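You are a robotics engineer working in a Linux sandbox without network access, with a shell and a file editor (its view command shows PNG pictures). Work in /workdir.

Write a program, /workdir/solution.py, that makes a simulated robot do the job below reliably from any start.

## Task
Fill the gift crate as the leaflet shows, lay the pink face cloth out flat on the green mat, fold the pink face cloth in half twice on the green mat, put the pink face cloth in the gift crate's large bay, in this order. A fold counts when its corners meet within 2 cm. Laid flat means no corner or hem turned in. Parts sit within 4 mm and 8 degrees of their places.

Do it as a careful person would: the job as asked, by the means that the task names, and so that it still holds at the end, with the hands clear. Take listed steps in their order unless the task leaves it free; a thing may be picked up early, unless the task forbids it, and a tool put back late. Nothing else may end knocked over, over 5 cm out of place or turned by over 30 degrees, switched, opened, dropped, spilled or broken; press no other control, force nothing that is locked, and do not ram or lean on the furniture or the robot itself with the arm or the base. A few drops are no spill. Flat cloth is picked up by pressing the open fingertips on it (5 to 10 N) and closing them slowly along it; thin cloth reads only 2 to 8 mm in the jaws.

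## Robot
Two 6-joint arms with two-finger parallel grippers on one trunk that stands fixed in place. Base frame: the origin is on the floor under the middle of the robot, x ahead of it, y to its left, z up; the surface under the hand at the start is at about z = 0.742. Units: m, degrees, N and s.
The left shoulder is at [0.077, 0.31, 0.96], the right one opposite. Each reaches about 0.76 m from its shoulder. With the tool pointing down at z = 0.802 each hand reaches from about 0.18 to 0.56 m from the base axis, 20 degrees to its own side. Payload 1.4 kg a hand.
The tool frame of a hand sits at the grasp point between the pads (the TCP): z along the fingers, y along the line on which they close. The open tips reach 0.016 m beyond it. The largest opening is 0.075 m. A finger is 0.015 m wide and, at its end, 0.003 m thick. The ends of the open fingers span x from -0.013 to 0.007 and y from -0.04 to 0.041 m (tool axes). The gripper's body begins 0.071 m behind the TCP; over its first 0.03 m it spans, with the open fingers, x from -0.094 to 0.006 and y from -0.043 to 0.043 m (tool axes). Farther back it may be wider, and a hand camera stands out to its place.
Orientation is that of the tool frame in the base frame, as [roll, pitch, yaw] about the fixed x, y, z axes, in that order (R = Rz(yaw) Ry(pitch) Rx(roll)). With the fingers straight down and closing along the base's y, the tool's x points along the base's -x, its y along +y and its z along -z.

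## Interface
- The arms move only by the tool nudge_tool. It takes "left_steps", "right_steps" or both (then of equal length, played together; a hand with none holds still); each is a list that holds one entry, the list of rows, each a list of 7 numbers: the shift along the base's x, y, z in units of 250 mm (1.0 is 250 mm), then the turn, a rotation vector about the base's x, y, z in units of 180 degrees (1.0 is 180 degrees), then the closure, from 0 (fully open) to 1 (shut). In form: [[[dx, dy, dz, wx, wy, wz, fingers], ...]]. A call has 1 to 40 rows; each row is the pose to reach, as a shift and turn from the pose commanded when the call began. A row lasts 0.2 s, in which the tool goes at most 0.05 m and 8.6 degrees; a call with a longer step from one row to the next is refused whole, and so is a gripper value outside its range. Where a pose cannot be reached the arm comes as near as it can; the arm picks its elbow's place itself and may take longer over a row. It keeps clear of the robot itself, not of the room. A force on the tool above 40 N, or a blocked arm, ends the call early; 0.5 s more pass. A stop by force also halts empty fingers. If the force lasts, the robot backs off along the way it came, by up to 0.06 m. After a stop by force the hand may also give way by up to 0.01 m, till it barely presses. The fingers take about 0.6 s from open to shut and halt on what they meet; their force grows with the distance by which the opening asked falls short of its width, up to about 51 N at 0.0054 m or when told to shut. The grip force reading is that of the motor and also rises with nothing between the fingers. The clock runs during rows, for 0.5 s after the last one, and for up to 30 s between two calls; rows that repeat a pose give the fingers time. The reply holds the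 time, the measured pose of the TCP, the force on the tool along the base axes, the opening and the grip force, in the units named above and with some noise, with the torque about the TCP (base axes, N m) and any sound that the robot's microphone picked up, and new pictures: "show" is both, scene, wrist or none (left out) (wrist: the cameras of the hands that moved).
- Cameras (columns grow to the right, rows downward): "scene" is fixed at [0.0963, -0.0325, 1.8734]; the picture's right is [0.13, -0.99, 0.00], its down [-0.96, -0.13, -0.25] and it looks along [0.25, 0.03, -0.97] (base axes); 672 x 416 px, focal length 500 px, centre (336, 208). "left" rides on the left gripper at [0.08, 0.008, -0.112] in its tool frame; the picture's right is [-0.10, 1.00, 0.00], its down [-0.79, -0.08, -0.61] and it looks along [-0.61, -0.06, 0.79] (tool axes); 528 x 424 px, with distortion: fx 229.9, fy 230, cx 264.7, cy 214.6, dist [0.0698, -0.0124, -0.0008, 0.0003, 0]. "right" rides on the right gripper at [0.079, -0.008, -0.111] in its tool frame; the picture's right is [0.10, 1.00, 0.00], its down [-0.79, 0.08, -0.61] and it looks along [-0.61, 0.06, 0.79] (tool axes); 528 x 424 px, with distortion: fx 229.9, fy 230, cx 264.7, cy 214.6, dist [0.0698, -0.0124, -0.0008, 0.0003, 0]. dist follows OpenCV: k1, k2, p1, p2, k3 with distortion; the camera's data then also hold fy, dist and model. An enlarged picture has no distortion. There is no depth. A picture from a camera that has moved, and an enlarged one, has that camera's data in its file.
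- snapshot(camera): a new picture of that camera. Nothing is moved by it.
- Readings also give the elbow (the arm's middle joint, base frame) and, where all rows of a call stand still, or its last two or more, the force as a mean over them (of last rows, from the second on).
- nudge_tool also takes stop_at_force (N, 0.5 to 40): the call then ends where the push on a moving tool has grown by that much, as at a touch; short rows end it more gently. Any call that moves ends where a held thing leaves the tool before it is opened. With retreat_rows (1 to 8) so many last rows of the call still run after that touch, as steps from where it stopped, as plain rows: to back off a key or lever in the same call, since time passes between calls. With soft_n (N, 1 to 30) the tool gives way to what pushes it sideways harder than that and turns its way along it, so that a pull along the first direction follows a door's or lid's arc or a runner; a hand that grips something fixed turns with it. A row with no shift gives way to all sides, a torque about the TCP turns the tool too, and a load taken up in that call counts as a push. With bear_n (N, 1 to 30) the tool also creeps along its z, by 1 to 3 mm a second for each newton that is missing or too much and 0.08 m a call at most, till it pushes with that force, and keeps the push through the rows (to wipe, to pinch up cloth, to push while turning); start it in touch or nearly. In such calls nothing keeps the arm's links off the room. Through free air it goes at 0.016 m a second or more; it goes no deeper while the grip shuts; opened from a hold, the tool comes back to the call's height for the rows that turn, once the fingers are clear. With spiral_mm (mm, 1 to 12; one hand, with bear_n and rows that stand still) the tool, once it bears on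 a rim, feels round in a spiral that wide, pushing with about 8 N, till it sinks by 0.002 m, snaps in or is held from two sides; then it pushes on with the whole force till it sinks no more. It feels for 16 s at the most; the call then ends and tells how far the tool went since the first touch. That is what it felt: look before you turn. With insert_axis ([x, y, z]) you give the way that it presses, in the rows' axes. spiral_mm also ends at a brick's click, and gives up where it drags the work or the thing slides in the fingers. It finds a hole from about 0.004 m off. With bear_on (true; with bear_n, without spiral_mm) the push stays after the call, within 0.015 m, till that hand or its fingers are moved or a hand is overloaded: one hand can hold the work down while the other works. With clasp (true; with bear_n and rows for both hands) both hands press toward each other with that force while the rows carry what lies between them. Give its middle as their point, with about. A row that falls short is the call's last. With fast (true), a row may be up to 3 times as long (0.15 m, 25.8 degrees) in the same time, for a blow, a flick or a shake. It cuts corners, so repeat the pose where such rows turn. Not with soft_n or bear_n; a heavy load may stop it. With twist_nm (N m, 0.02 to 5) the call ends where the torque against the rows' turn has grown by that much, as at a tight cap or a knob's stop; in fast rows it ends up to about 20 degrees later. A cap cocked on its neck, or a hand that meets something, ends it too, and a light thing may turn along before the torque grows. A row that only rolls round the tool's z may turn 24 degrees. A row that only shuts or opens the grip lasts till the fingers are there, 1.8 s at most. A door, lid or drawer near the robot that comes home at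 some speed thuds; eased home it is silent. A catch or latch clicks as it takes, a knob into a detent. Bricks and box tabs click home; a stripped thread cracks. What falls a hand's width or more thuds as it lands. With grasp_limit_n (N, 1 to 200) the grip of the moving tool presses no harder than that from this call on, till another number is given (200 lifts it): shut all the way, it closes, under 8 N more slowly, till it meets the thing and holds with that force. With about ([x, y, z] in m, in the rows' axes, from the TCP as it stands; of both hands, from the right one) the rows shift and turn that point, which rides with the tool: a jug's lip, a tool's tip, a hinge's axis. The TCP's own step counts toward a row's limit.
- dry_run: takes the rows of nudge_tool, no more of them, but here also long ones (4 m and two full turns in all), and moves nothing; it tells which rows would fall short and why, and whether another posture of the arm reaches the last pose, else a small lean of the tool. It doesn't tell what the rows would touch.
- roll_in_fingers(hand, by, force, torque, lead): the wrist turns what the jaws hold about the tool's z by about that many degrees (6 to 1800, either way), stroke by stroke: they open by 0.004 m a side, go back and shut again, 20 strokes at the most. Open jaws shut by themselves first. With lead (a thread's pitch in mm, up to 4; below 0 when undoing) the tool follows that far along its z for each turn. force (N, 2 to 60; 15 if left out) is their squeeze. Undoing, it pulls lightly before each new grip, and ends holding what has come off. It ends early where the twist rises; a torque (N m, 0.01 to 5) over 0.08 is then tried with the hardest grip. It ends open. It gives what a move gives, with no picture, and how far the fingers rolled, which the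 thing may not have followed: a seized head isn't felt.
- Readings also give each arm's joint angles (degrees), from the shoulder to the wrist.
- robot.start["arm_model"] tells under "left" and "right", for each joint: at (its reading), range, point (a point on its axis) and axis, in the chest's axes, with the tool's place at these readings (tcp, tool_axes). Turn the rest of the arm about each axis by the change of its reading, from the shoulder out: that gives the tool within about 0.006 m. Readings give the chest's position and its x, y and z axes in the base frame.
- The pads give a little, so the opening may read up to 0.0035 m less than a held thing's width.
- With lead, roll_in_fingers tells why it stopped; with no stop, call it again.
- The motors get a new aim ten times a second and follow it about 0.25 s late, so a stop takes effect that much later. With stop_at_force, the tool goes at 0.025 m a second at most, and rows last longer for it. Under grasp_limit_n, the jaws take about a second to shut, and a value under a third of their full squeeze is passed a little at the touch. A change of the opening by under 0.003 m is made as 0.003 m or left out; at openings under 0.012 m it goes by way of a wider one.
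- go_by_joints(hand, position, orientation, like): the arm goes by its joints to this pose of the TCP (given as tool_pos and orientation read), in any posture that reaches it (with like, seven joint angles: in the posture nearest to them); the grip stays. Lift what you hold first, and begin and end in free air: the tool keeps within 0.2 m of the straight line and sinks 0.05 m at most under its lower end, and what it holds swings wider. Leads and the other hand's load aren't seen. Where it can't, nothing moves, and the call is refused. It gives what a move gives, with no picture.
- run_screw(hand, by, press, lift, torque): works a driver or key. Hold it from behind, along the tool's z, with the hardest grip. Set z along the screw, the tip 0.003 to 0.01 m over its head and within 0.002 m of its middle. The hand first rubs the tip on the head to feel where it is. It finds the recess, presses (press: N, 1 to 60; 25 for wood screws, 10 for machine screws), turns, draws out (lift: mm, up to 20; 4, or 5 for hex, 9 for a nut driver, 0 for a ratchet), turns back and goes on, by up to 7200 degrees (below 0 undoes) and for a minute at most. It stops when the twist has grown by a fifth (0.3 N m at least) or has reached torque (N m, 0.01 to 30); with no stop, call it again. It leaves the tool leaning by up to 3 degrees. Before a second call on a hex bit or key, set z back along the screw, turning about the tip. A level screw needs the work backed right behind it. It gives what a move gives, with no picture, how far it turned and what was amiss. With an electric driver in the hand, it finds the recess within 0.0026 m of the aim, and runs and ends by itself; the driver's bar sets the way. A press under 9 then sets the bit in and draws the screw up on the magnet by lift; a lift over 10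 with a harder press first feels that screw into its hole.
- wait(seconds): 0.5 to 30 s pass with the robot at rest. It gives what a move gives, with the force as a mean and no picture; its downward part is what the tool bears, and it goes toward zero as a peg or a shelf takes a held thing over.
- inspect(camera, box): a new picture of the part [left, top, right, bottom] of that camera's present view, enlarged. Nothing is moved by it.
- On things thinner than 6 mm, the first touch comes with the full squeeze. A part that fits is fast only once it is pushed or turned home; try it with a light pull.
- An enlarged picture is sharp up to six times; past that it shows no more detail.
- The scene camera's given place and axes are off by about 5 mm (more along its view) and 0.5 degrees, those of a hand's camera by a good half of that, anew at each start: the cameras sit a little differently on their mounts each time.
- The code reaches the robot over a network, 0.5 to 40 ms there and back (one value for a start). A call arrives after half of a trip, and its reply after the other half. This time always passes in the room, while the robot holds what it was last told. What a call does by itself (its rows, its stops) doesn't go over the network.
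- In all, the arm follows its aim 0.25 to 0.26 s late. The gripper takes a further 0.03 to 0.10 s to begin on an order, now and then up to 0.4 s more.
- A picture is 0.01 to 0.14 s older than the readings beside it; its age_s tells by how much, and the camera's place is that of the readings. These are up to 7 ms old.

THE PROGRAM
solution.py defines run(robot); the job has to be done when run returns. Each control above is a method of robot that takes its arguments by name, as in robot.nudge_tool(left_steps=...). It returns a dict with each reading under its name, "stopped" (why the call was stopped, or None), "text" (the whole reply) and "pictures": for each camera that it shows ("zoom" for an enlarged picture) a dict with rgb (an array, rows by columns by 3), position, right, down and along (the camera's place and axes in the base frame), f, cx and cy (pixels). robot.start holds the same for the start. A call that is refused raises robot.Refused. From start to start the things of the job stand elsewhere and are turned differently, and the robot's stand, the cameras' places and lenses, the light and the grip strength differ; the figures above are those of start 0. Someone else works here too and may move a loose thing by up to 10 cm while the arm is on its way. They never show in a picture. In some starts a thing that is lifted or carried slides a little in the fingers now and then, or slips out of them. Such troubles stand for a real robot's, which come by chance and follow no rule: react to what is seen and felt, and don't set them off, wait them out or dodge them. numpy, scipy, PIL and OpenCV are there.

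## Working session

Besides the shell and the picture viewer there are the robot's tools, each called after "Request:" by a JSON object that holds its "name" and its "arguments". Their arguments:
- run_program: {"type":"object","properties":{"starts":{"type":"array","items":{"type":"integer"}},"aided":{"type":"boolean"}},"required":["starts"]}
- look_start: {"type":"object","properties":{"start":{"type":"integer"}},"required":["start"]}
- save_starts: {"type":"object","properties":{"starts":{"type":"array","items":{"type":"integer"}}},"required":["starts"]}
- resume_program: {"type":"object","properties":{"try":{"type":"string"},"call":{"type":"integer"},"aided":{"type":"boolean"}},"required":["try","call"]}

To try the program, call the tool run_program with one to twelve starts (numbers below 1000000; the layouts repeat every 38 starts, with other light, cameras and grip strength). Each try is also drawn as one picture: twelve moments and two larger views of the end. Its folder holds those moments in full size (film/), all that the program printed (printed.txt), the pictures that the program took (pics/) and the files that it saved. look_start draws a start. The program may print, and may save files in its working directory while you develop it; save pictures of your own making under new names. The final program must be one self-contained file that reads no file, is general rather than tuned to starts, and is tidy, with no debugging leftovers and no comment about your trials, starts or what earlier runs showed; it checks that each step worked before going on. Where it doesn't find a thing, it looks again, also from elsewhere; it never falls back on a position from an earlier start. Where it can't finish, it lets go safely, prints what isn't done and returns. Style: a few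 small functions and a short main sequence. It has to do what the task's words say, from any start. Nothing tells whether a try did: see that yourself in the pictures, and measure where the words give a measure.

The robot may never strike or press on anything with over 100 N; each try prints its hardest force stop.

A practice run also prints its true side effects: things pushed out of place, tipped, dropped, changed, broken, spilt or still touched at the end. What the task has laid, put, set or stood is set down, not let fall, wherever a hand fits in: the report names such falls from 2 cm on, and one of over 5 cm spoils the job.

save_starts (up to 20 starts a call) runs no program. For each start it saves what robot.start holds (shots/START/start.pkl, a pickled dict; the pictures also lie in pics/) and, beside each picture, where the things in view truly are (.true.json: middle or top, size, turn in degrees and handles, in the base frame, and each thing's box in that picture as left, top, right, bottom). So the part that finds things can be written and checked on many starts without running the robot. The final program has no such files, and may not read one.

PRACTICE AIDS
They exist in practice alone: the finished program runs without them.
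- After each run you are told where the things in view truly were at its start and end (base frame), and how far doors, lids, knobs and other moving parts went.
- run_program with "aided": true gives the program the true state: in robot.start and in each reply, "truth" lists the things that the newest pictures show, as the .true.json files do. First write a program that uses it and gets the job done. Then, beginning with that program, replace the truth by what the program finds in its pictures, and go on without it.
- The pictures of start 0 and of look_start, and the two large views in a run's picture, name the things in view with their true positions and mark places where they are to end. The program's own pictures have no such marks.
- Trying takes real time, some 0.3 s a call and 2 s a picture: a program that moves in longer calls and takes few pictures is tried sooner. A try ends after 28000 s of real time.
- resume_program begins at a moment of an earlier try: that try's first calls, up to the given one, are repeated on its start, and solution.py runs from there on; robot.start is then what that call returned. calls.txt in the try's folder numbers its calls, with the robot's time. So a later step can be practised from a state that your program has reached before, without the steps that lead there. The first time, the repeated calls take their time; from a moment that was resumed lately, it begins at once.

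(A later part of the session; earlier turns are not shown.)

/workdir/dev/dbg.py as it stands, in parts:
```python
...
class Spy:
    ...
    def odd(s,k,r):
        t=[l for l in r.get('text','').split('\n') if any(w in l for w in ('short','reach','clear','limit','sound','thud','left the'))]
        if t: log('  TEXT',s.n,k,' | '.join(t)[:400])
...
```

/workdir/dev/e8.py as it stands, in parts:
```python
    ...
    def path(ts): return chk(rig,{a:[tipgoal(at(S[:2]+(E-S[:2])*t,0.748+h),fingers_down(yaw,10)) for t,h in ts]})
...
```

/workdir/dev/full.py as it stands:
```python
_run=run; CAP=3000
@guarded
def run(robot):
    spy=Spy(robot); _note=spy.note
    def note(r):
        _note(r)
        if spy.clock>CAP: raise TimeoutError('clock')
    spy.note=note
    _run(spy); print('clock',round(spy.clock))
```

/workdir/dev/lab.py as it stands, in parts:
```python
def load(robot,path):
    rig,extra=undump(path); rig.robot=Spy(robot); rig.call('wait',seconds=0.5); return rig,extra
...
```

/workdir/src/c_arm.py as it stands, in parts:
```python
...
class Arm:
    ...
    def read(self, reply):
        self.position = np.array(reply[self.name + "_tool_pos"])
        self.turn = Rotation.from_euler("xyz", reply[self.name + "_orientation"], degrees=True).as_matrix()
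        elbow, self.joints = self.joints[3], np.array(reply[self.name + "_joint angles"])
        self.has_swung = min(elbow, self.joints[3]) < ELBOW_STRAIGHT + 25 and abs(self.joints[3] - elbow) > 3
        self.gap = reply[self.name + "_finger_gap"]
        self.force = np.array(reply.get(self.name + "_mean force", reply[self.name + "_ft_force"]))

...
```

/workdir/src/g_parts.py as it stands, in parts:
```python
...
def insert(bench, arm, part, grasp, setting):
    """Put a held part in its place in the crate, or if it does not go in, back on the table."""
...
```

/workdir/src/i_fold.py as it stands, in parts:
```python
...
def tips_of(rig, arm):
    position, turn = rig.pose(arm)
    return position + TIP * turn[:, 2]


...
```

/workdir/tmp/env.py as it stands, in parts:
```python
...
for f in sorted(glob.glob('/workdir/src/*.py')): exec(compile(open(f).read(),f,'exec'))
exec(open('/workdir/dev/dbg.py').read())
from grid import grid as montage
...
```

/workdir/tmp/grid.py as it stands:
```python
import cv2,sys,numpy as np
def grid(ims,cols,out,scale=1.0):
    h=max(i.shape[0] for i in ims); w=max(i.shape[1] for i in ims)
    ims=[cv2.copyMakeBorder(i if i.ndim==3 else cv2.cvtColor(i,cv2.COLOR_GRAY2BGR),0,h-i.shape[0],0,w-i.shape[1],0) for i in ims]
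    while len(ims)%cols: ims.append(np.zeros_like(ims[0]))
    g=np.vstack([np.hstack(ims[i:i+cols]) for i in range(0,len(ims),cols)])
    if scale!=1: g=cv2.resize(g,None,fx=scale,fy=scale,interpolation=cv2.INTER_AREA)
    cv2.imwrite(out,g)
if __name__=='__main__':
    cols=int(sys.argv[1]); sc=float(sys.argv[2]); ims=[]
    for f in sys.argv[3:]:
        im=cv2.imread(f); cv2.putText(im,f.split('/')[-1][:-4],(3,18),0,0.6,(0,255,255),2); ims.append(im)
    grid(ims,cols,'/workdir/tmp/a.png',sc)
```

```bash
cd /workdir && cat > tmp/sc.py <<'E'
import json,glob,sys,cv2,numpy as np
sys.path.insert(0,'/workdir/tmp')
from grid import grid
ims=[]
for run in sys.argv[1:]:
    fs=[f for f in sorted(glob.glob(f'/workdir/runs/{run}/pics/*_zoom.json'),key=lambda f:int(f.split('/')[-1].split('_')[0]))]
    n=0
    for f in fs:
        d=json.load(open(f)); k=int(f.split('/')[-1].split('_')[0])
        if d['position'][2]>1.3 and k>150:
            im=cv2.imread(f[:-4]+'png'); im=cv2.resize(im,(200,int(200*im.shape[0]/im.shape[1])),interpolation=cv2.INTER_AREA)[:170]
            cv2.putText(im,f'{run[9:]}:{k}',(3,14),0,.5,(0,255,255),1); ims.append(im); n+=1
    while len(ims)%8: ims.append(np.zeros((10,10,3),np.uint8))
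grid(ims,8,'/workdir/tmp/a.png',1)
E
python3 tmp/sc.py 054_start84 054_start94 054_start93; cat src/i_fold.py
```

```text
# ---------------------------------------------------------------- handling the cloth

class Caught(Exception):
    """The cloth does not come along with the hands."""


@dataclass
class Pinch:
    """Where a hand sets its open fingers down. Given an outward way, only the finger on that side moves, and the
    hand rolls by up to scoop degrees to keep it on the mat."""
    goal: Goal
    outward: np.ndarray = field(default_factory=lambda: np.zeros(2))
    scoop: float = 0.0


def tips_of(rig, arm):
    position, turn = rig.pose(arm)
    return position + TIP * turn[:, 2]


def tips_ease(bench, arm, goal):
    """The room (m) that a hand has at this goal, up to what is enough; a degree to a joint's limit counts as 1 mm."""
    rig = bench.rig
    if arm.slack(goal.position, goal.turn) < -12:
        return 0.001 * arm.slack(goal.position, goal.turn)
    read = rig.reading(arm, goal.position, goal.turn)
    points, radii = hand_points(goal.position, goal.turn, 0.05)
    off_crate = bench.crate.beyond(points)
    free = np.maximum(points[:, 2] - 0.812, 0.045 - np.minimum(rig.off_mat(points), off_crate))
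    walls = np.maximum(abs(off_crate + CRATE_WALL / 2) - CRATE_WALL / 2, points[:, 2] - RIM_Z)
    room = np.min([free, walls, rig.off_leaflets(points) + 0.008] + [part.distance(points) for part in bench.seated], 0) - radii
    return min(room.min(), off_stand(*read, 0.05), 0.001 * arm.slack(*read), 0.006)


def best_goal(bench, arm, tips, yaw, lean, askew=30, roll=np.zeros(3)):
    """A goal for the fingertips with about this yaw, lean and roll, as reach and room allow, and a score for it."""
    best = (-1.0, None)
    ways = itertools.product(np.arange(-askew, askew + 1, 7.5), np.arange(-10, 46, 5), np.linspace(1, 0, 1 + int(10 * length(roll))))
    for cost, turned, leaning, part in sorted((3e-5 * abs(t) + 6e-5 * abs(l - lean) + 0.003 * (1 - p), t, l, p) for t, l, p in ways):
        if 0.006 - cost <= best[0]:
            break
        turn = rot(part * roll) @ fingers_down(yaw + turned, leaning)
        goal = Goal(tips - TIP * turn[:, 2], turn)
        best = max(best, (tips_ease(bench, arm, goal) - cost, goal), key=lambda pair: pair[0])
    return best


def roll_of(turn):
    """By how many degrees the jaws are out of level."""
    return np.degrees(np.arcsin(abs(turn[2, 1])))


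def dip(outward, scoop, gap=0.0):
    """The roll, of up to scoop degrees, that sets the outer fingertip lower than the inner one by four pressed layers."""
    return min(np.arcsin(0.011 / max(gap, 0.011)), np.radians(scoop)) * np.cross(UP, at(outward, 0))


def finger_rows(arm, outward, opening, count, scoop=0.0):
    """Rows that bring the fingers to an opening while the inner one stays where it is."""
    inner = np.sign(arm.turn[:2, 1] @ outward) * np.array([0, -0.5, 0])
    still, rows = arm.position + arm.turn @ (inner * arm.gap + TIP * UP), []
    for gap in np.linspace(arm.gap, opening, count):
        turn = rot(dip(outward, scoop, gap) - dip(outward, scoop, arm.gap)) @ arm.turn
        rows.append((still - turn @ (inner * gap + TIP * UP), turn, gap))
    return in_steps({arm: rows}, 0.04, 0.14)[arm]


def pinch(rig, cloth, pinches, opening, layers=1, gaps=(0.0015, 0.011)):
    """Press the open fingertips on the cloth and shut them. Returns where each hand set down, or None unless all end
    between these gaps."""
    for arm in rig.arms:
        if arm not in pinches:
            rig.park(arm)
    goals = {arm: one.goal for arm, one in pinches.items()}
    if not all(rig.travel(arm, goal.position + 0.065 * UP, goal.turn, opening, floor=0.8) for arm, goal in goals.items()):
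        return None
    if cloth.has_moved(rig, [rig.look(arm.name) for arm in goals] + [rig.look("scene", at(cloth.outline, MAT_Z))]):
        note(rig, 'cloth has moved')
        return None
    rig.settle({arm: Goal(goal.position + (0.013 + LAYER * layers) * UP, goal.turn) for arm, goal in goals.items()}, 0.002,
               stop_at_force=15)
    for arm in goals:
        for force in (4, 7):
            if tips_of(rig, arm)[2] > MAT_Z + 0.006 + LAYER * layers:
                rig.shift(arm, (MAT_Z - 0.015 - tips_of(rig, arm)[2]) * UP, stop_at_force=force)
    brief(rig, ' touch', list(goals))
    places = {arm: tips_of(rig, arm)[:2] for arm in goals}
    for _ in range(3):
        rows = {arm: finger_rows(arm, one.outward, 0, 11, one.scoop) for arm, one in pinches.items()}
        if not rig.play({arm: path[:1] * 2 + path for arm, path in rows.items()}, bear_n=7, insert_axis=[0, 0, -1]):
            break
    brief(rig, ' shut', list(goals))
    if all(arm.opening == 0 and gaps[0] < arm.gap < gaps[1] for arm in goals):
        return places
    release(rig, goals)
    return None


def draw(bench, paths):
    """Move the fingertips along paths of stops as best_goal takes them, by hand."""
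    stopped = bench.rig.move({arm: [best_goal(bench, arm, *stop)[1] for stop in path] for arm, path in paths.items()}, 0.08)
    brief(bench.rig, ' draw', list(paths))
    if stopped and "force" in stopped:
        raise Caught


def release(rig, arms, opening=OPEN, ahead=np.zeros(2), brush=0.0):
    """Open the fingers so that only the one ahead moves, brush on that way over the cloth, and lift them."""
    for arm in arms:
        if tips_of(rig, arm)[2] > 0.79:
            lower(rig, arm, tips_of(rig, arm)[2] - 0.775)
    note(rig, f'roll {[round(roll_of(rig.pose(arm)[1])) for arm in arms]}')
    rig.play({arm: finger_rows(arm, ahead, opening, 10, roll_of(rig.pose(arm)[1])) for arm in arms})
    film(rig, 'open')
    rig.through({arm: [(arm.position + at(brush * ahead, rise), arm.turn, opening) for rise in (0.006, 0.08)] for arm in arms}, 0.08)


def folding_place(rig):
    """Where on the mat the open cloth is best reached: not too near the robot, and a little to one side."""
    wanted = np.array([0.395 - 0.25 * max(abs(rig.mat[1]) - 0.15, 0), 0.07 if rig.mat[1] > 0 else -0.07])
    return rig.on_mat(*np.clip((wanted - rig.mat) @ spin(rig.mat_yaw)[:2, :2], [-0.025, -0.02], [0.04, 0.045]))


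def arms_apart(goals):
    """The room between the two arms with their hands at these goals."""
    bodies = []
    for arm, goal in goals.items():
        points, radii = hand_points(goal.position, goal.turn)
        elbow, wrist = (line[0] for line in arm.forward(arm.inverse(goal.position, goal.turn))[2][2:4])
        bodies.append((np.r_[points, np.linspace(elbow, wrist, 8)], np.r_[radii, [0.05] * 8]))
    (one, one_radii), (two, two_radii) = bodies
    return (length(one[:, None] - two) - one_radii[:, None] - two_radii).min()


def corner_grips(bench, cloth, inset):
    """Pinches of two corners that seem to share a side, the most promising first, each pair with the side it faces:
    1 away from the robot, -1 toward it."""
    found = []
    for left, right in itertools.permutations(cloth.bare_corners(), 2):
        across, yaw = length(left.place - right.place), wrap(bearing(left.place - right.place) - 90)
        sides = (cloth.outline - left.place) @ heading(yaw)
        if 0.11 < across < CLOTH + 0.012 and abs(yaw) < 100:
            eases, goals = zip(*(best_goal(bench, arm, at(corner.place + inset * corner.inward, MAT_Z + 0.003), yaw, 20, 45)
                                 for arm, corner in zip(bench.rig.arms, (left, right))))
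            goals = dict(zip(bench.rig.arms, goals))
            ease, facing = min(*eases, arms_apart(goals) - 0.03), 1 if sides.mean() < 0 else -1
            score = 2 * (left.score + right.score) + 4 * across - 3 * min(sides.max(), -sides.min()) + 30 * ease - abs(yaw) / 400
            if ease > -0.012:
                found.append((score + 0.1 * facing, facing, {arm: Pinch(goal) for arm, goal in goals.items()}))
    note(bench.rig, 'grips ' + str([(round(float(s), 2), f) for s, f, _ in sorted(found, key=lambda pair: -pair[0])[:4]]))
    return [grip[1:] for grip in sorted(found, key=lambda grip: -grip[0])]


def shake_out(bench, cloth, misses):
    """Lift the tangled or badly folded cloth by one sheet near a corner till it hangs, and draw it out over the mat."""
    rig, frame = bench.rig, cloth.frame(bench.rig.mat_yaw)
    place = frame[0] + (0.042 + 0.006 * (misses % 3)) * unit(cloth.middle - frame[0])
    ways = [(*best_goal(bench, arm, at(place, MAT_Z + 0.008), rig.mat_yaw, 10, 60), arm) for arm in rig.arms]
    _, goal, arm = max(ways, key=lambda way: way[0] - 0.01 * way[2].distance(place))
    if not pinch(rig, cloth, {arm: Pinch(goal)}, min(0.03 + 0.005 * misses, 0.06), 2, (0.0015, 0.03)):
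        return None
    middle, start = folding_place(rig), tips_of(rig, arm)
    way = heading(rig.mat_yaw + 50 * arm.side)
    stops = [start + 0.1 * UP, at(start, 1.12), at(middle - 0.13 * way, 1.11), at(middle - 0.1 * way, 0.99),
             at(middle + 0.03 * way, 0.85), at(middle + 0.13 * way, 0.768)]
    for leg in (stops[:3], stops[3:]):
        draw(bench, {arm: [(tips, rig.mat_yaw, 20) for tips in leg]})
        film(rig, 'shake')
    release(rig, [arm])
    return rectangle((0.3, 0.3), middle)


def spread(bench, cloth, misses):
    """Lift the cloth by two corners, and lay it down again with these ahead. Each earlier miss alters the pinch."""
    rig, size = bench.rig, (0.8, 1.0)[misses % 2]
    grips = corner_grips(bench, cloth, 0.032 * size)[misses // 2:]
    if not grips:
        return shake_out(bench, cloth, misses)
    facing, pinches = grips[0]
    if not pinch(rig, cloth, pinches, 0.05 * size):
        return None
    apart = min(length(tips_of(rig, rig.left) - tips_of(rig, rig.right)) + 0.04, CLOTH - 0.065 * size)
    middle, axes = folding_place(rig), spin(rig.mat_yaw)[:2, :2]
    rig.through({arm: [(arm.position + 0.08 * UP, arm.turn, 0)] for arm in rig.arms}, 0.1)
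    for stops in ([(0.02, 1.0), (-0.16, 1.01)], [(-0.115, 0.955), (-0.035, 0.87), (0.045, 0.785), (0.065, 0.768), (0.095, 0.766)]):
        draw(bench, {arm: [(at(middle + axes @ [facing * x, arm.side * apart / 2], z), rig.mat_yaw, 10 + 15 * facing)
                           for x, z in stops] for arm in rig.arms})
    release(rig, rig.arms)
    return rectangle((CLOTH + 0.02, CLOTH + 0.02), middle, rig.mat_yaw)


def edge_pinch(bench, arm, edge, outward, depth, opening, yaw, lean, scoop=0.0):
    """A pinch with one finger at this depth from an edge, and the other pushing the edge toward it from outside."""
    tips = at(edge + (opening / 2 - depth) * outward, MAT_Z + 0.003)
    goal = best_goal(bench, arm, tips, yaw, lean, 15, dip(outward, scoop, opening))[1]
    across = unit(goal.turn[:2, 1]) * np.sign(goal.turn[:2, 1] @ outward)
    goal.position[:2] += opening / 2 * (across - outward)
    return Pinch(goal, across, scoop)


def turn_over(bench, cloth, pinches, opening, layers, start, end, watched, allowance):
    """Pinch an edge and lay it over so that the point start comes onto end. Each hand watches a corner that stays."""
    rig, back = bench.rig, unit(start - end)
    places = pinch(rig, cloth, pinches, opening, layers)
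    if not places:
        return False
    firsts, lasts = {arm: tips_of(rig, arm)[:2] for arm in pinches}, {}
    for arm, one in pinches.items():
        held = places[arm] - opening / 2 * one.outward - start
        lasts[arm] = end + held + (allowance - 2 * held @ back) * back
    low = 0.012 + 0.01 * layers
    for leg in ([(0.04, 0.03, 0), (0.2, 0.07, 0), (0.5, 0.09, 0), (0.72, 0.068, 15)], [(0.9, low + 0.012, 35), (1.0, low, 40)]):
        draw(bench, {arm: [(at(firsts[arm] + share * (lasts[arm] - firsts[arm]), MAT_Z + height),
                            bearing(np.cross(at(back, 0), UP) * np.sign(np.cross(at(back, 0), UP) @ -one.goal.turn[:, 0])), 15,
                            15 * (layers == 1), dip(-back, roll)) for share, height, roll in leg] for arm, one in pinches.items()})
        for arm in pinches if leg[0][0] < 0.5 else []:
            slid = watched[arm].slide(rig.look(arm.name))
            note_slide(rig, arm, watched[arm], slid)
            lasts[arm] += slid
            watched[arm].corners[:, :2] += slid
    film(rig, f'fold{layers}')
    release(rig, pinches, 0.05, -back, 0.03)
    return True


def fold_toward_robot(bench, cloth, _misses):
    """Fold the open cloth's far corners onto its near ones, with both hands."""
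    rig, corners = bench.rig, cloth.frame(bench.rig.mat_yaw)
    far, near = corners[[1, 2]].mean(0), corners[[0, 3]].mean(0)
    yaw = bearing(far - near)
    pinches = {arm: edge_pinch(bench, arm, corner + 0.014 * heading(yaw - 90 * arm.side), heading(yaw + 15 * arm.side),
                               0.032, 0.04, yaw - 75 * arm.side, 20) for arm, corner in zip(rig.arms, corners[[2, 1]])}
    watched = {arm: Stack(at(corners[[i]], MAT_Z + 0.003), yaw + 135 * arm.side) for arm, i in zip(rig.arms, (3, 0))}
    if not turn_over(bench, cloth, pinches, 0.04, 1, far, near + 0.008 * heading(yaw - 90), watched, -0.006):
        return None
    return (corners + corners[[0, 0, 3, 3]]) / 2


def fold_to_the_right(bench, cloth, _misses):
    """Fold the halved cloth's left pair of corners onto its right one, with the hand that reaches both better."""
    (right, left), corners = cloth.stacks, cloth.frame(bench.rig.mat_yaw)
    outward = unit(left.corners[0, :2] - right.corners[0, :2])
    yaw = bearing(outward) - 90
    edge = left.corners[0, :2] + 0.045 * heading(yaw)
    arm = min(bench.rig.arms, key=lambda arm: max(arm.distance(edge), arm.distance(edge - 0.22 * outward)))
    one = edge_pinch(bench, arm, edge, outward, 0.039, 0.046, yaw, 10, 4)
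    if not turn_over(bench, cloth, {arm: one}, 0.046, 2, left.middle, right.middle, {arm: right}, -0.0055 - 0.002 * arm.side):
        return None
    return (corners + corners[[0, 1, 1, 0]]) / 2


def put_in_bay(bench, cloth, _misses):
    """Take the folded cloth by its open edge, and draw it low over the rim into the large bay, so that it stays taut."""
    def stop(y, z, roll):
        return bench.crate.place(at(BAY + [-0.015, y], z)), bearing(ahead) + 90, 5, 0, dip(ahead, max(roll, 0))

    rig, arm, corners = bench.rig, bench.rig.right, cloth.frame(bench.rig.mat_yaw)
    outward, ahead = unit(corners[:2].mean(0) - corners[2:].mean(0)), -bench.crate.axes[:2, 1]
    yaw = bearing(outward) + 90
    edge = corners[:2].mean(0) - 0.02 * heading(yaw)
    ends = (at(edge - 0.045 * outward, MAT_Z + 0.011), yaw, 5, 0, dip(outward, 30)), stop(-0.022, 0.759, 30)
    scoop = min(roll_of(best_goal(bench, arm, *end)[1].turn) for end in ends)
    note(rig, f'scoop {scoop:.0f}')
    if not pinch(rig, cloth, {arm: edge_pinch(bench, arm, edge, outward, 0.05, 0.06, yaw, 5, scoop)}, 0.06, 4, (0.0095, 0.02)):
        return None
    lifted = tips_of(rig, arm) + at(0.01 * outward, 0.02), yaw, 5, 0, dip(outward, max(scoop - 10, 0))
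    draw(bench, {arm: [lifted, stop(0.15, 0.8, scoop - 25)]})
    film(rig, 'hang')
    bench.find_crate(rig.look(arm.name))
    draw(bench, {arm: [stop(0.09, 0.803, scoop - 25), stop(0.05, 0.787, scoop - 10), stop(0.003, 0.767, scoop),
                       stop(-0.022, 0.765, scoop)]})
    film(rig, 'bay')
    cloth.stacks[0].slip = 15 * max(0.0099 - arm.gap, 0)  # the grip thins where the lowest sheet slips out of it
    release(rig, [arm], 0.055, ahead)
    return rectangle((CLOTH / 2, CLOTH / 2), bench.crate.place(at(BAY, 0))[:2], bearing(ahead))


def fold_error(rig, cloth, layers, before):
    """How far apart the corners of the folded cloth are that should meet. They are kept in cloth.stacks."""
    corners = cloth.frame(rig.mat_yaw)
    sides = length(corners - np.roll(corners, 1, 0))
    if abs(sides - CLOTH / np.array([layers / 2, 2] * 2)).max() > 0.035:
        return CLOTH
    yaw = bearing(corners[3] - corners[0]) - 90
    cloth.stacks = [see_stack(rig, corners[i], yaw + turn, layers, before) for i, turn in ((0, -135), (3, 135))[:4 // layers]]
    return max(stack.spread for stack in cloth.stacks)
```

View /workdir/tmp/a.png

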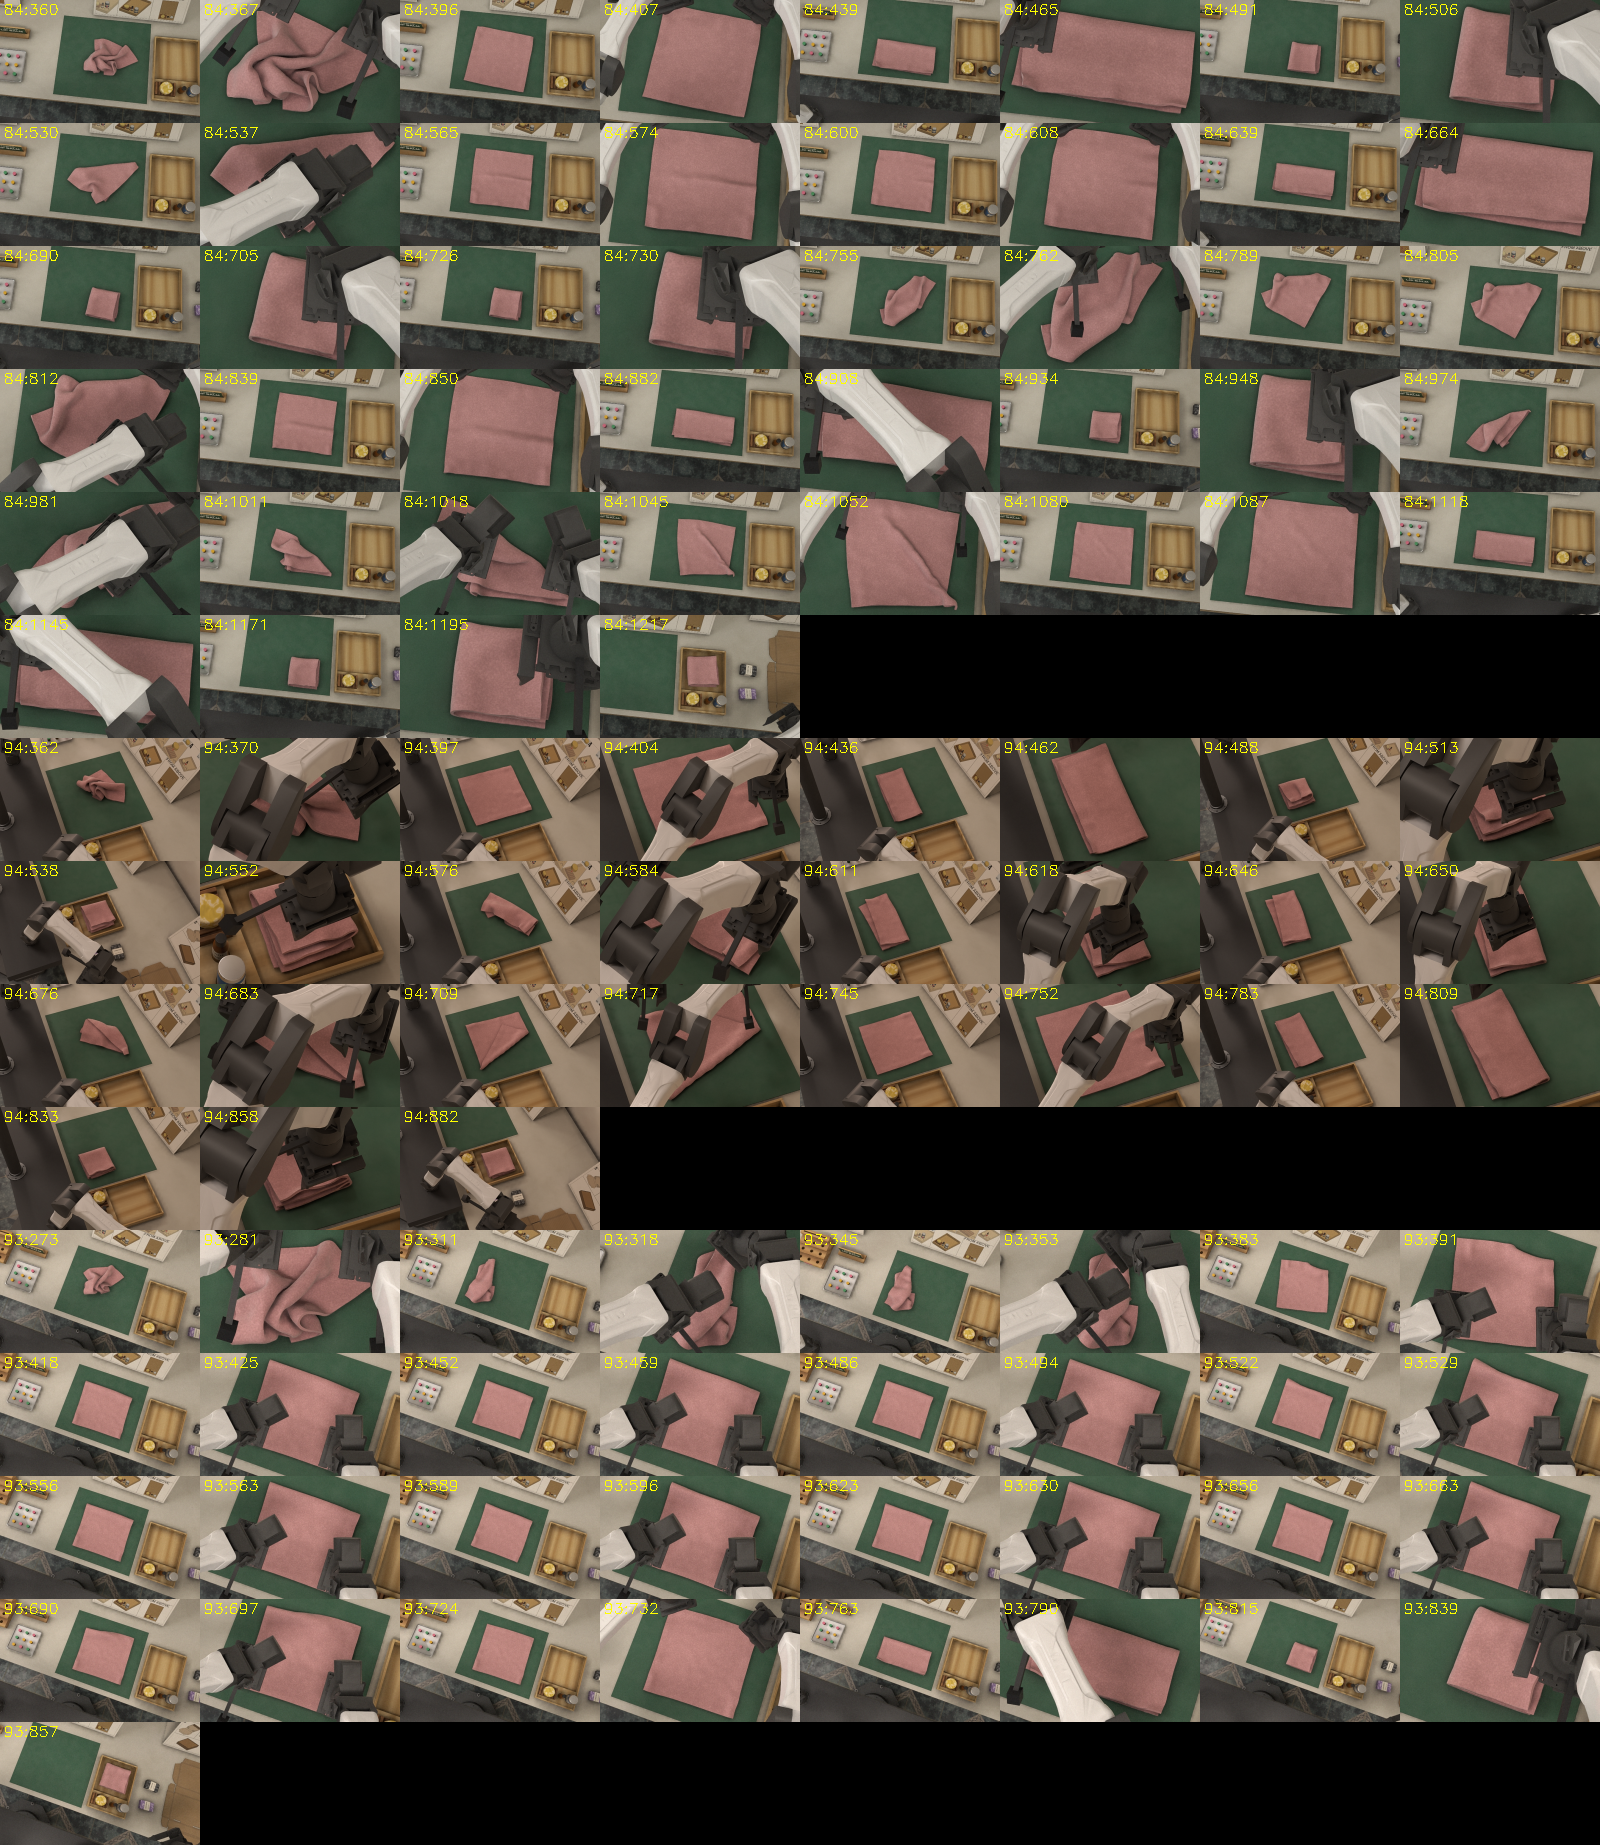

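```bash
cd /workdir
sed -i 's/CAP=3000/CAP=2000/' dev/full.py && python3 - <<'E'
s=open('/workdir/dev/dbg.py').read()
s=s.replace("'thud','left the'))]","'thud','left the','above 40','40 N','blocked'))]")
open('/workdir/dev/dbg.py','w').write(s)
E
grep -h "TEXT" runs/04[5-9]_start*/log.txt | sed 's/[0-9.]\+/N/g' | cut -c1-150 | sort | uniq -c | sort -rn | head; grep -n "def is_flat" -A12 src/h_cloth.py; ./mk.sh dbg full | tail -1
```

```text
     55   TEXT N nudge_tool right hand out of reach, approached as far as the arm can: row N (row N: the arm would meet the robot's body; short by N m and N d
     27   TEXT N nudge_tool left hand out of reach, approached as far as the arm can: row N (row N: the arm would meet the robot's body; short by N m and N de
     22   TEXT N nudge_tool stopped in row N (right hand): the held thing left the tool; the commanded pose is now the measured one
     12   TEXT N nudge_tool stopped in row N (left hand): the held thing left the tool; the commanded pose is now the measured one
      4   TEXT N nudge_tool left hand out of reach, approached as far as the arm can: row N (row N: the arm would meet the other arm; short by N m and N degre
      3   TEXT N nudge_tool left hand out of reach, approached as far as the arm can: row N (row N: the arm can't take that pose from this posture; short by N
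      2   TEXT N nudge_tool heard: thud | stopped in row N (left hand): the held thing left the tool; the commanded pose is now the measured one
      1   TEXT N nudge_tool stopped in row N (left hand): the force on the tool passed its limit at N N (the readings are from after the stop); the commanded 
      1   TEXT N nudge_tool right hand out of reach, approached as far as the arm can: row N (row N: the arm would meet the other arm; short by N m and N degr
61:    def is_flat(self):
62-        """Whether it lies open, with no corner or hem turned in."""
63-        corners = self.frame(0)
64-        sides = length(corners - np.roll(corners, 1, 0))
65-        return sides.min() > CLOTH - 0.008 and length(corners[:2] - corners[2:]).min() > 1.414 * CLOTH - 0.008 and (
66-            self.area > 0.94 * CLOTH ** 2)
67-
68-    def has_moved(self, rig, views):
69-        """Whether these views show the mat where the cloth was."""
70-        inner = self.points[cv2.erode(self.mask, disc(4)) > 0]
71-        sights = [np.max([cloth_evidence(rig, view, inner, z) for z in self.heights], 0) for view in views]
72-        return any((sight < -0.5).sum() * STEP ** 2 > 3e-4 for sight in sights)
73-
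built
```

Request:
{"name": "run_program", "arguments": {"starts": [84,93,46,55,89], "aided": true}}

```text
start 84: the program ran to its end; ended at 2006 s after 1010 calls; force stops 6, the hardest at 40 N; side effects: none; picture: runs/058_start84/film.png
truly, at the start (base frame, m): soap dish middle [0.407, 0.204, 0.753], turned 116.0 degrees; round soap middle [0.756, 0.125, 0.752], turned -179.0 degrees; bath oil vial middle [0.496, 0.268, 0.776], turned -126.0 degrees; salt jar middle [0.567, 0.231, 0.773], turned 65.0 degrees; pink face cloth middle [0.471, -0.034, 0.761], its own corners [[0.468, 0.029, 0.748], [0.404, -0.033, 0.745], [0.483, -0.179, 0.745], [0.564, 0.024, 0.749]], 38% lying open; green mat top [0.483, -0.025, 0.742], turned 90.0 degrees; gift crate's large bay top [0.502, -0.35, 0.745], turned 90.0 degrees; yellow cap middle [0.362, 0.441, 0.753], turned -90.0 degrees; pink cap middle [0.362, 0.4, 0.753], turned -90.0 degrees; green cap middle [0.362, 0.359, 0.753], turned -90.0 degrees; green cap middle [0.403, 0.441, 0.753], turned -90.0 degrees; yellow cap middle [0.403, 0.4, 0.753], turned -90.0 degrees; yellow cap middle [0.403, 0.359, 0.753], turned -90.0 degrees; cap tray middle [0.403, 0.4, 0.744], turned -90.0 degrees; pink cap middle [0.444, 0.441, 0.753], turned -90.0 degrees; green cap middle [0.444, 0.4, 0.753], turned -90.0 degrees
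truly, at the end (base frame, m): soap dish middle [0.364, -0.304, 0.769], turned 90.0 degrees; round soap middle [0.362, -0.303, 0.793], turned 140.0 degrees; bath oil vial middle [0.362, -0.369, 0.794], turned 27.0 degrees; salt jar middle [0.362, -0.416, 0.791], turned 8.0 degrees; pink face cloth middle [0.41, -0.042, 0.754], its own corners [[0.568, -0.083, 0.789], [0.328, -0.03, 0.76], [0.385, 0.093, 0.745], [0.344, -0.161, 0.746]], 49% lying open; green mat top [0.483, -0.025, 0.742], turned 90.0 degrees; gift crate's large bay top [0.502, -0.35, 0.745], turned 90.0 degrees; gift crate middle [0.458, -0.35, 0.756], turned -90.0 degrees; yellow cap middle [0.362, 0.441, 0.753], turned -90.0 degrees; pink cap middle [0.362, 0.4, 0.753], turned -90.0 degrees; green cap middle [0.403, 0.441, 0.753], turned -90.0 degrees; green cap middle [0.362, 0.359, 0.753], turned -90.0 degrees; yellow cap middle [0.403, 0.4, 0.753], turned -90.0 degrees; cap tray middle [0.403, 0.4, 0.744], turned -90.0 degrees; pink cap middle [0.444, 0.441, 0.753], turned -90.0 degrees; yellow cap middle [0.403, 0.359, 0.753], turned -90.0 degrees
truly, parts that move: brown soap box left front ear turns from 90 (shut) to 0 (open) degrees: 0 at the start, 0 to 0 on the way, 0 at the end; brown soap box inner wall turns from 90 (shut) to 0 (open) degrees: 0 at the start, 0 to 0 on the way, 0 at the end; brown soap box wall top turns from 90 (shut) to 0 (open) degrees: 0 at the start, 0 to 0 on the way, 0 at the end; brown soap box left side turns from 90 (shut) to 0 (open) degrees: 0 at the start, 0 to 0 on the way, 0 at the end; brown soap box front wall turns from 90 (shut) to 0 (open) degrees: -0 at the start, -0 to -0 on the way, -0 at the end; brown soap box left back ear turns from 90 (shut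) to 0 (open) degrees: 0 at the start, 0 to 0 on the way, 0 at the end
Not done: folding the cloth and laying it in the bay; checking the crate (clock).
EXC TimeoutError('clock') ['run:2435', 'run:2298', 'park:692', 'travel:683', 'through:611', 'play:600', 'call:565', 'f:2319', 'note:2433']

start 93: the program ran to its end; ended at 1914 s after 1044 calls; force stops 0; side effects: none; picture: runs/058_start93/film.png
truly, at the start (base frame, m): soap dish middle [0.352, 0.176, 0.751], turned 83.0 degrees; round soap middle [0.468, 0.21, 0.752], turned -113.0 degrees; bath oil vial middle [0.755, 0.208, 0.776], turned -47.0 degrees; salt jar middle [0.564, 0.199, 0.773], turned -94.0 degrees; pink face cloth middle [0.503, -0.048, 0.763], its own corners [[0.476, 0.022, 0.745], [0.451, -0.078, 0.745], [0.579, -0.166, 0.745], [0.528, 0.049, 0.746]], 35% lying open; green mat top [0.483, -0.075, 0.742], turned 90.0 degrees; gift crate's large bay top [0.502, -0.4, 0.745], turned 90.0 degrees; yellow cap middle [0.361, 0.392, 0.753], turned -90.0 degrees; pink cap middle [0.361, 0.35, 0.753], turned -90.0 degrees; green cap middle [0.403, 0.392, 0.753], turned -90.0 degrees; yellow cap middle [0.403, 0.35, 0.753], turned -90.0 degrees; green cap middle [0.361, 0.309, 0.753], turned -90.0 degrees; cap tray middle [0.403, 0.35, 0.744], turned -90.0 degrees; pink cap middle [0.444, 0.392, 0.753], turned -90.0 degrees; yellow cap middle [0.403, 0.309, 0.753], turned -90.0 degrees; green cap middle [0.444, 0.35, 0.753], turned -90.0 degrees
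truly, at the end (base frame, m): soap dish middle [0.363, -0.353, 0.769], turned -90.0 degrees; round soap middle [0.36, -0.352, 0.793], turned 66.0 degrees; bath oil vial middle [0.362, -0.419, 0.794], turned 89.0 degrees; salt jar middle [0.362, -0.466, 0.791], turned -169.0 degrees; pink face cloth middle [0.503, -0.402, 0.758], its own corners [[0.439, -0.461, 0.748], [0.437, -0.459, 0.768], [0.44, -0.468, 0.758], [0.445, -0.47, 0.753]], 25% lying open; green mat top [0.483, -0.075, 0.742], turned 90.0 degrees; gift crate's large bay top [0.501, -0.399, 0.745], turned 90.0 degrees; yellow cap middle [0.361, 0.392, 0.753], turned -90.0 degrees; lavender soap middle [0.418, -0.595, 0.752], turned -86.0 degrees; green cap middle [0.403, 0.392, 0.753], turned -90.0 degrees; pink cap middle [0.361, 0.35, 0.753], turned -90.0 degrees; brown soap box left front ear middle [0.372, -0.709, 0.741], turned to 0.0 degrees (shut 90.0, open 0.0); yellow cap middle [0.403, 0.35, 0.753], turned -90.0 degrees; mint lip balm middle [0.422, 0.704, 0.776], turned -40.0 degrees; gift crate middle [0.457, -0.4, 0.756], turned -90.0 degrees; pink cap middle [0.444, 0.392, 0.753], turned -90.0 degrees
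truly, parts that move: brown soap box left front ear turns from 90 (shut) to 0 (open) degrees: 0 at the start, 0 to 0 on the way, 0 at the end; brown soap box inner wall turns from 90 (shut) to 0 (open) degrees: 0 at the start, 0 to 0 on the way, 0 at the end; brown soap box left side turns from 90 (shut) to 0 (open) degrees: 0 at the start, 0 to 0 on the way, 0 at the end; brown soap box wall top turns from 90 (shut) to 0 (open) degrees: 0 at the start, 0 to 0 on the way, 0 at the end; brown soap box front wall turns from 90 (shut) to 0 (open) degrees: -0 at the start, -0 to -0 on the way, -0 at the end; brown soap box left back ear turns from 90 (shut) to 0 (open) degrees: 0 at the start, 0 to 0 on the way, 0 at the end
clock 1914

start 46: the program ran to its end; ended at 150 s after 91 calls; force stops 4, the hardest at 40 N; side effects: none; picture: runs/058_start46/film.png
truly, at the start (base frame, m): soap dish middle [0.407, 0.204, 0.753], turned 116.0 degrees; round soap middle [0.756, 0.125, 0.752], turned -179.0 degrees; bath oil vial middle [0.496, 0.268, 0.776], turned -126.0 degrees; salt jar middle [0.567, 0.231, 0.773], turned 65.0 degrees; pink face cloth middle [0.471, -0.034, 0.761], its own corners [[0.468, 0.029, 0.748], [0.404, -0.033, 0.745], [0.483, -0.179, 0.745], [0.564, 0.024, 0.749]], 38% lying open; green mat top [0.483, -0.025, 0.742], turned 90.0 degrees; gift crate's large bay top [0.502, -0.35, 0.745], turned 90.0 degrees; yellow cap middle [0.362, 0.441, 0.753], turned -90.0 degrees; pink cap middle [0.362, 0.4, 0.753], turned -90.0 degrees; green cap middle [0.362, 0.359, 0.753], turned -90.0 degrees; green cap middle [0.403, 0.441, 0.753], turned -90.0 degrees; yellow cap middle [0.403, 0.4, 0.753], turned -90.0 degrees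; yellow cap middle [0.403, 0.359, 0.753], turned -90.0 degrees; cap tray middle [0.403, 0.4, 0.744], turned -90.0 degrees; pink cap middle [0.444, 0.441, 0.753], turned -90.0 degrees; green cap middle [0.444, 0.4, 0.753], turned -90.0 degrees
truly, at the end (base frame, m): soap dish middle [0.364, -0.303, 0.769], turned -90.0 degrees; round soap middle [0.756, 0.125, 0.752], turned -179.0 degrees; bath oil vial middle [0.496, 0.268, 0.776], turned -126.0 degrees; salt jar middle [0.567, 0.231, 0.773], turned 65.0 degrees; pink face cloth middle [0.471, -0.034, 0.761], its own corners [[0.468, 0.029, 0.748], [0.404, -0.033, 0.745], [0.483, -0.179, 0.745], [0.564, 0.024, 0.749]], 38% lying open; green mat top [0.483, -0.025, 0.742], turned 90.0 degrees; gift crate's large bay top [0.502, -0.35, 0.745], turned 90.0 degrees; yellow cap middle [0.362, 0.441, 0.753], turned -90.0 degrees; lavender soap middle [0.418, -0.545, 0.752], turned -86.0 degrees; brown soap box left front ear middle [0.371, -0.659, 0.741], turned to 0.0 degrees (shut 90.0, open 0.0); pink cap middle [0.362, 0.4, 0.753], turned -90.0 degrees; green cap middle [0.403, 0.441, 0.753], turned -90.0 degrees; green cap middle [0.362, 0.359, 0.753], turned -90.0 degrees; yellow cap middle [0.403, 0.4, 0.753], turned -90.0 degrees; cap tray middle [0.403, 0.4, 0.744], turned -90.0 degrees; pink cap middle [0.444, 0.441, 0.753], turned -90.0 degrees
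truly, parts that move: brown soap box left side turns from 90 (shut) to 0 (open) degrees: 0 at the start, 0 to 0 on the way, 0 at the end; brown soap box left front ear turns from 90 (shut) to 0 (open) degrees: 0 at the start, 0 to 0 on the way, 0 at the end; brown soap box inner wall turns from 90 (shut) to 0 (open) degrees: 0 at the start, 0 to 0 on the way, 0 at the end; brown soap box wall top turns from 90 (shut) to 0 (open) degrees: 0 at the start, 0 to 0 on the way, 0 at the end; brown soap box front wall turns from 90 (shut) to 0 (open) degrees: -0 at the start, -0 to -0 on the way, -0 at the end
Not done: filling the crate; folding the cloth and laying it in the bay; checking the crate (the round soap is out of reach).
clock 150

start 55: the program ran to its end; ended at 790 s after 522 calls; force stops 0; side effects: none; picture: runs/058_start55/film.png
truly, at the start (base frame, m): soap dish middle [0.352, 0.176, 0.751], turned 83.0 degrees; round soap middle [0.468, 0.21, 0.752], turned -113.0 degrees; bath oil vial middle [0.755, 0.208, 0.776], turned -47.0 degrees; salt jar middle [0.564, 0.199, 0.773], turned -94.0 degrees; pink face cloth middle [0.503, -0.048, 0.763], its own corners [[0.476, 0.022, 0.745], [0.451, -0.079, 0.745], [0.579, -0.167, 0.745], [0.528, 0.049, 0.746]], 35% lying open; green mat top [0.483, -0.075, 0.742], turned 90.0 degrees; gift crate's large bay top [0.502, -0.4, 0.745], turned 90.0 degrees; yellow cap middle [0.362, 0.391, 0.753], turned -90.0 degrees; pink cap middle [0.362, 0.35, 0.753], turned -90.0 degrees; green cap middle [0.403, 0.391, 0.753], turned -90.0 degrees; yellow cap middle [0.403, 0.35, 0.753], turned -90.0 degrees; green cap middle [0.362, 0.309, 0.753], turned -90.0 degrees; cap tray middle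 [0.403, 0.35, 0.744], turned -90.0 degrees; pink cap middle [0.444, 0.391, 0.753], turned -90.0 degrees; yellow cap middle [0.403, 0.309, 0.753], turned -90.0 degrees; green cap middle [0.444, 0.35, 0.753], turned -90.0 degrees
truly, at the end (base frame, m): soap dish middle [0.363, -0.353, 0.769], turned -90.0 degrees; round soap middle [0.361, -0.353, 0.793], turned -34.0 degrees; bath oil vial middle [0.362, -0.419, 0.794], turned 89.0 degrees; salt jar middle [0.362, -0.466, 0.791], turned 88.0 degrees; pink face cloth middle [0.497, -0.398, 0.757], its own corners [[0.436, -0.454, 0.769], [0.44, -0.461, 0.748], [0.436, -0.464, 0.753], [0.437, -0.469, 0.761]], 26% lying open; green mat top [0.483, -0.075, 0.742], turned 90.0 degrees; gift crate's large bay top [0.502, -0.4, 0.745], turned 90.0 degrees; yellow cap middle [0.362, 0.391, 0.753], turned -90.0 degrees; lavender soap middle [0.418, -0.595, 0.752], turned -86.0 degrees; green cap middle [0.403, 0.391, 0.753], turned -90.0 degrees; pink cap middle [0.362, 0.35, 0.753], turned -90.0 degrees; mint lip balm middle [0.422, 0.704, 0.776], turned -40.0 degrees; pink cap middle [0.444, 0.391, 0.753], turned -90.0 degrees; yellow cap middle [0.403, 0.35, 0.753], turned -90.0 degrees; brown soap box left front ear middle [0.371, -0.709, 0.741], turned to 0.0 degrees (shut 90.0, open 0.0); gift crate middle [0.458, -0.4, 0.756], turned -90.0 degrees
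truly, parts that move: brown soap box left front ear turns from 90 (shut) to 0 (open) degrees: 0 at the start, 0 to 0 on the way, 0 at the end; brown soap box left side turns from 90 (shut) to 0 (open) degrees: 0 at the start, 0 to 0 on the way, 0 at the end; brown soap box inner wall turns from 90 (shut) to 0 (open) degrees: 0 at the start, 0 to 0 on the way, 0 at the end; brown soap box wall top turns from 90 (shut) to 0 (open) degrees: 0 at the start, 0 to 0 on the way, 0 at the end; brown soap box left back ear turns from 90 (shut) to 0 (open) degrees: 0 at the start, 0 to 0 on the way, 0 at the end; brown soap box front wall turns from 90 (shut) to 0 (open) degrees: -0 at the start, -0 to -0 on the way, -0 at the end
clock 790

start 89: the program ran to its end; ended at 927 s after 573 calls; force stops 0; side effects: none; picture: runs/058_start89/film.png
truly, at the start (base frame, m): soap dish middle [0.196, 0.313, 0.753], turned 130.0 degrees; round soap middle [0.33, 0.342, 0.752], turned 73.0 degrees; bath oil vial middle [0.426, 0.309, 0.776], turned 99.0 degrees; salt jar middle [0.512, 0.381, 0.773], turned 44.0 degrees; pink face cloth middle [0.343, 0.135, 0.763], its own corners [[0.346, 0.21, 0.751], [0.288, 0.128, 0.745], [0.366, 0.0, 0.745], [0.409, 0.211, 0.747]], 34% lying open; green mat top [0.333, 0.075, 0.742], turned 90.0 degrees; gift crate's large bay top [0.352, -0.25, 0.745], turned 90.0 degrees; pink cap middle [0.294, 0.459, 0.753], turned -90.0 degrees; yellow cap middle [0.253, 0.459, 0.753], turned -90.0 degrees; gift crate middle [0.308, -0.25, 0.756], turned -90.0 degrees; display sign middle [0.408, 0.5, 0.78], turned -90.0 degrees; green cap middle [0.211, 0.459, 0.753], turned -90.0 degrees; green cap middle [0.294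, 0.5, 0.753], turned -90.0 degrees; sign rest middle [0.408, 0.5, 0.749], turned -90.0 degrees; yellow cap middle [0.253, 0.5, 0.753], turned -90.0 degrees; cap tray middle [0.253, 0.5, 0.744], turned -90.0 degrees
truly, at the end (base frame, m): soap dish middle [0.24, -0.204, 0.769], turned -91.0 degrees; round soap middle [0.239, -0.205, 0.793], turned -61.0 degrees; bath oil vial middle [0.239, -0.271, 0.794], turned -112.0 degrees; salt jar middle [0.24, -0.318, 0.791], turned -135.0 degrees; pink face cloth middle [0.372, -0.259, 0.758], its own corners [[0.313, -0.315, 0.769], [0.302, -0.313, 0.748], [0.31, -0.328, 0.749], [0.316, -0.328, 0.756]], 27% lying open; green mat top [0.333, 0.075, 0.742], turned 90.0 degrees; gift crate's large bay top [0.378, -0.251, 0.745], turned 90.0 degrees; green cap middle [0.253, 0.541, 0.753], turned -90.0 degrees; yellow cap middle [0.211, 0.541, 0.753], turned -90.0 degrees; yellow cap middle [0.253, 0.5, 0.753], turned -90.0 degrees; pink cap middle [0.211, 0.5, 0.753], turned -90.0 degrees; pink cap middle [0.294, 0.542, 0.753], turned -90.0 degrees; yellow cap middle [0.253, 0.459, 0.753], turned -90.0 degrees; brown soap box left front ear middle [0.222, -0.559, 0.741], turned to 0.0 degrees (shut 90.0, open 0.0); green cap middle [0.211, 0.459, 0.753], turned -90.0 degrees; cap tray middle [0.253, 0.5, 0.744], turned -90.0 degrees
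truly, parts that move: brown soap box left front ear turns from 90 (shut) to 0 (open) degrees: 0 at the start, 0 to 0 on the way, 0 at the end; brown soap box left side turns from 90 (shut) to 0 (open) degrees: 0 at the start, 0 to 0 on the way, 0 at the end; brown soap box front wall turns from 90 (shut) to 0 (open) degrees: -0 at the start, -0 to -0 on the way, -0 at the end; brown soap box inner wall turns from 90 (shut) to 0 (open) degrees: 0 at the start, 0 to 0 on the way, 0 at the end; brown soap box left back ear turns from 90 (shut) to 0 (open) degrees: 0 at the start, 0 to 0 on the way, 0 at the end; brown soap box wall top turns from 90 (shut) to 0 (open) degrees: 0 at the start, 0 to 0 on the way, 0 at the end; brown soap box back wall turns from 90 (shut) to 0 (open) degrees: -0 at the start, -0 to -0 on the way, -0 at the end
clock 927
```

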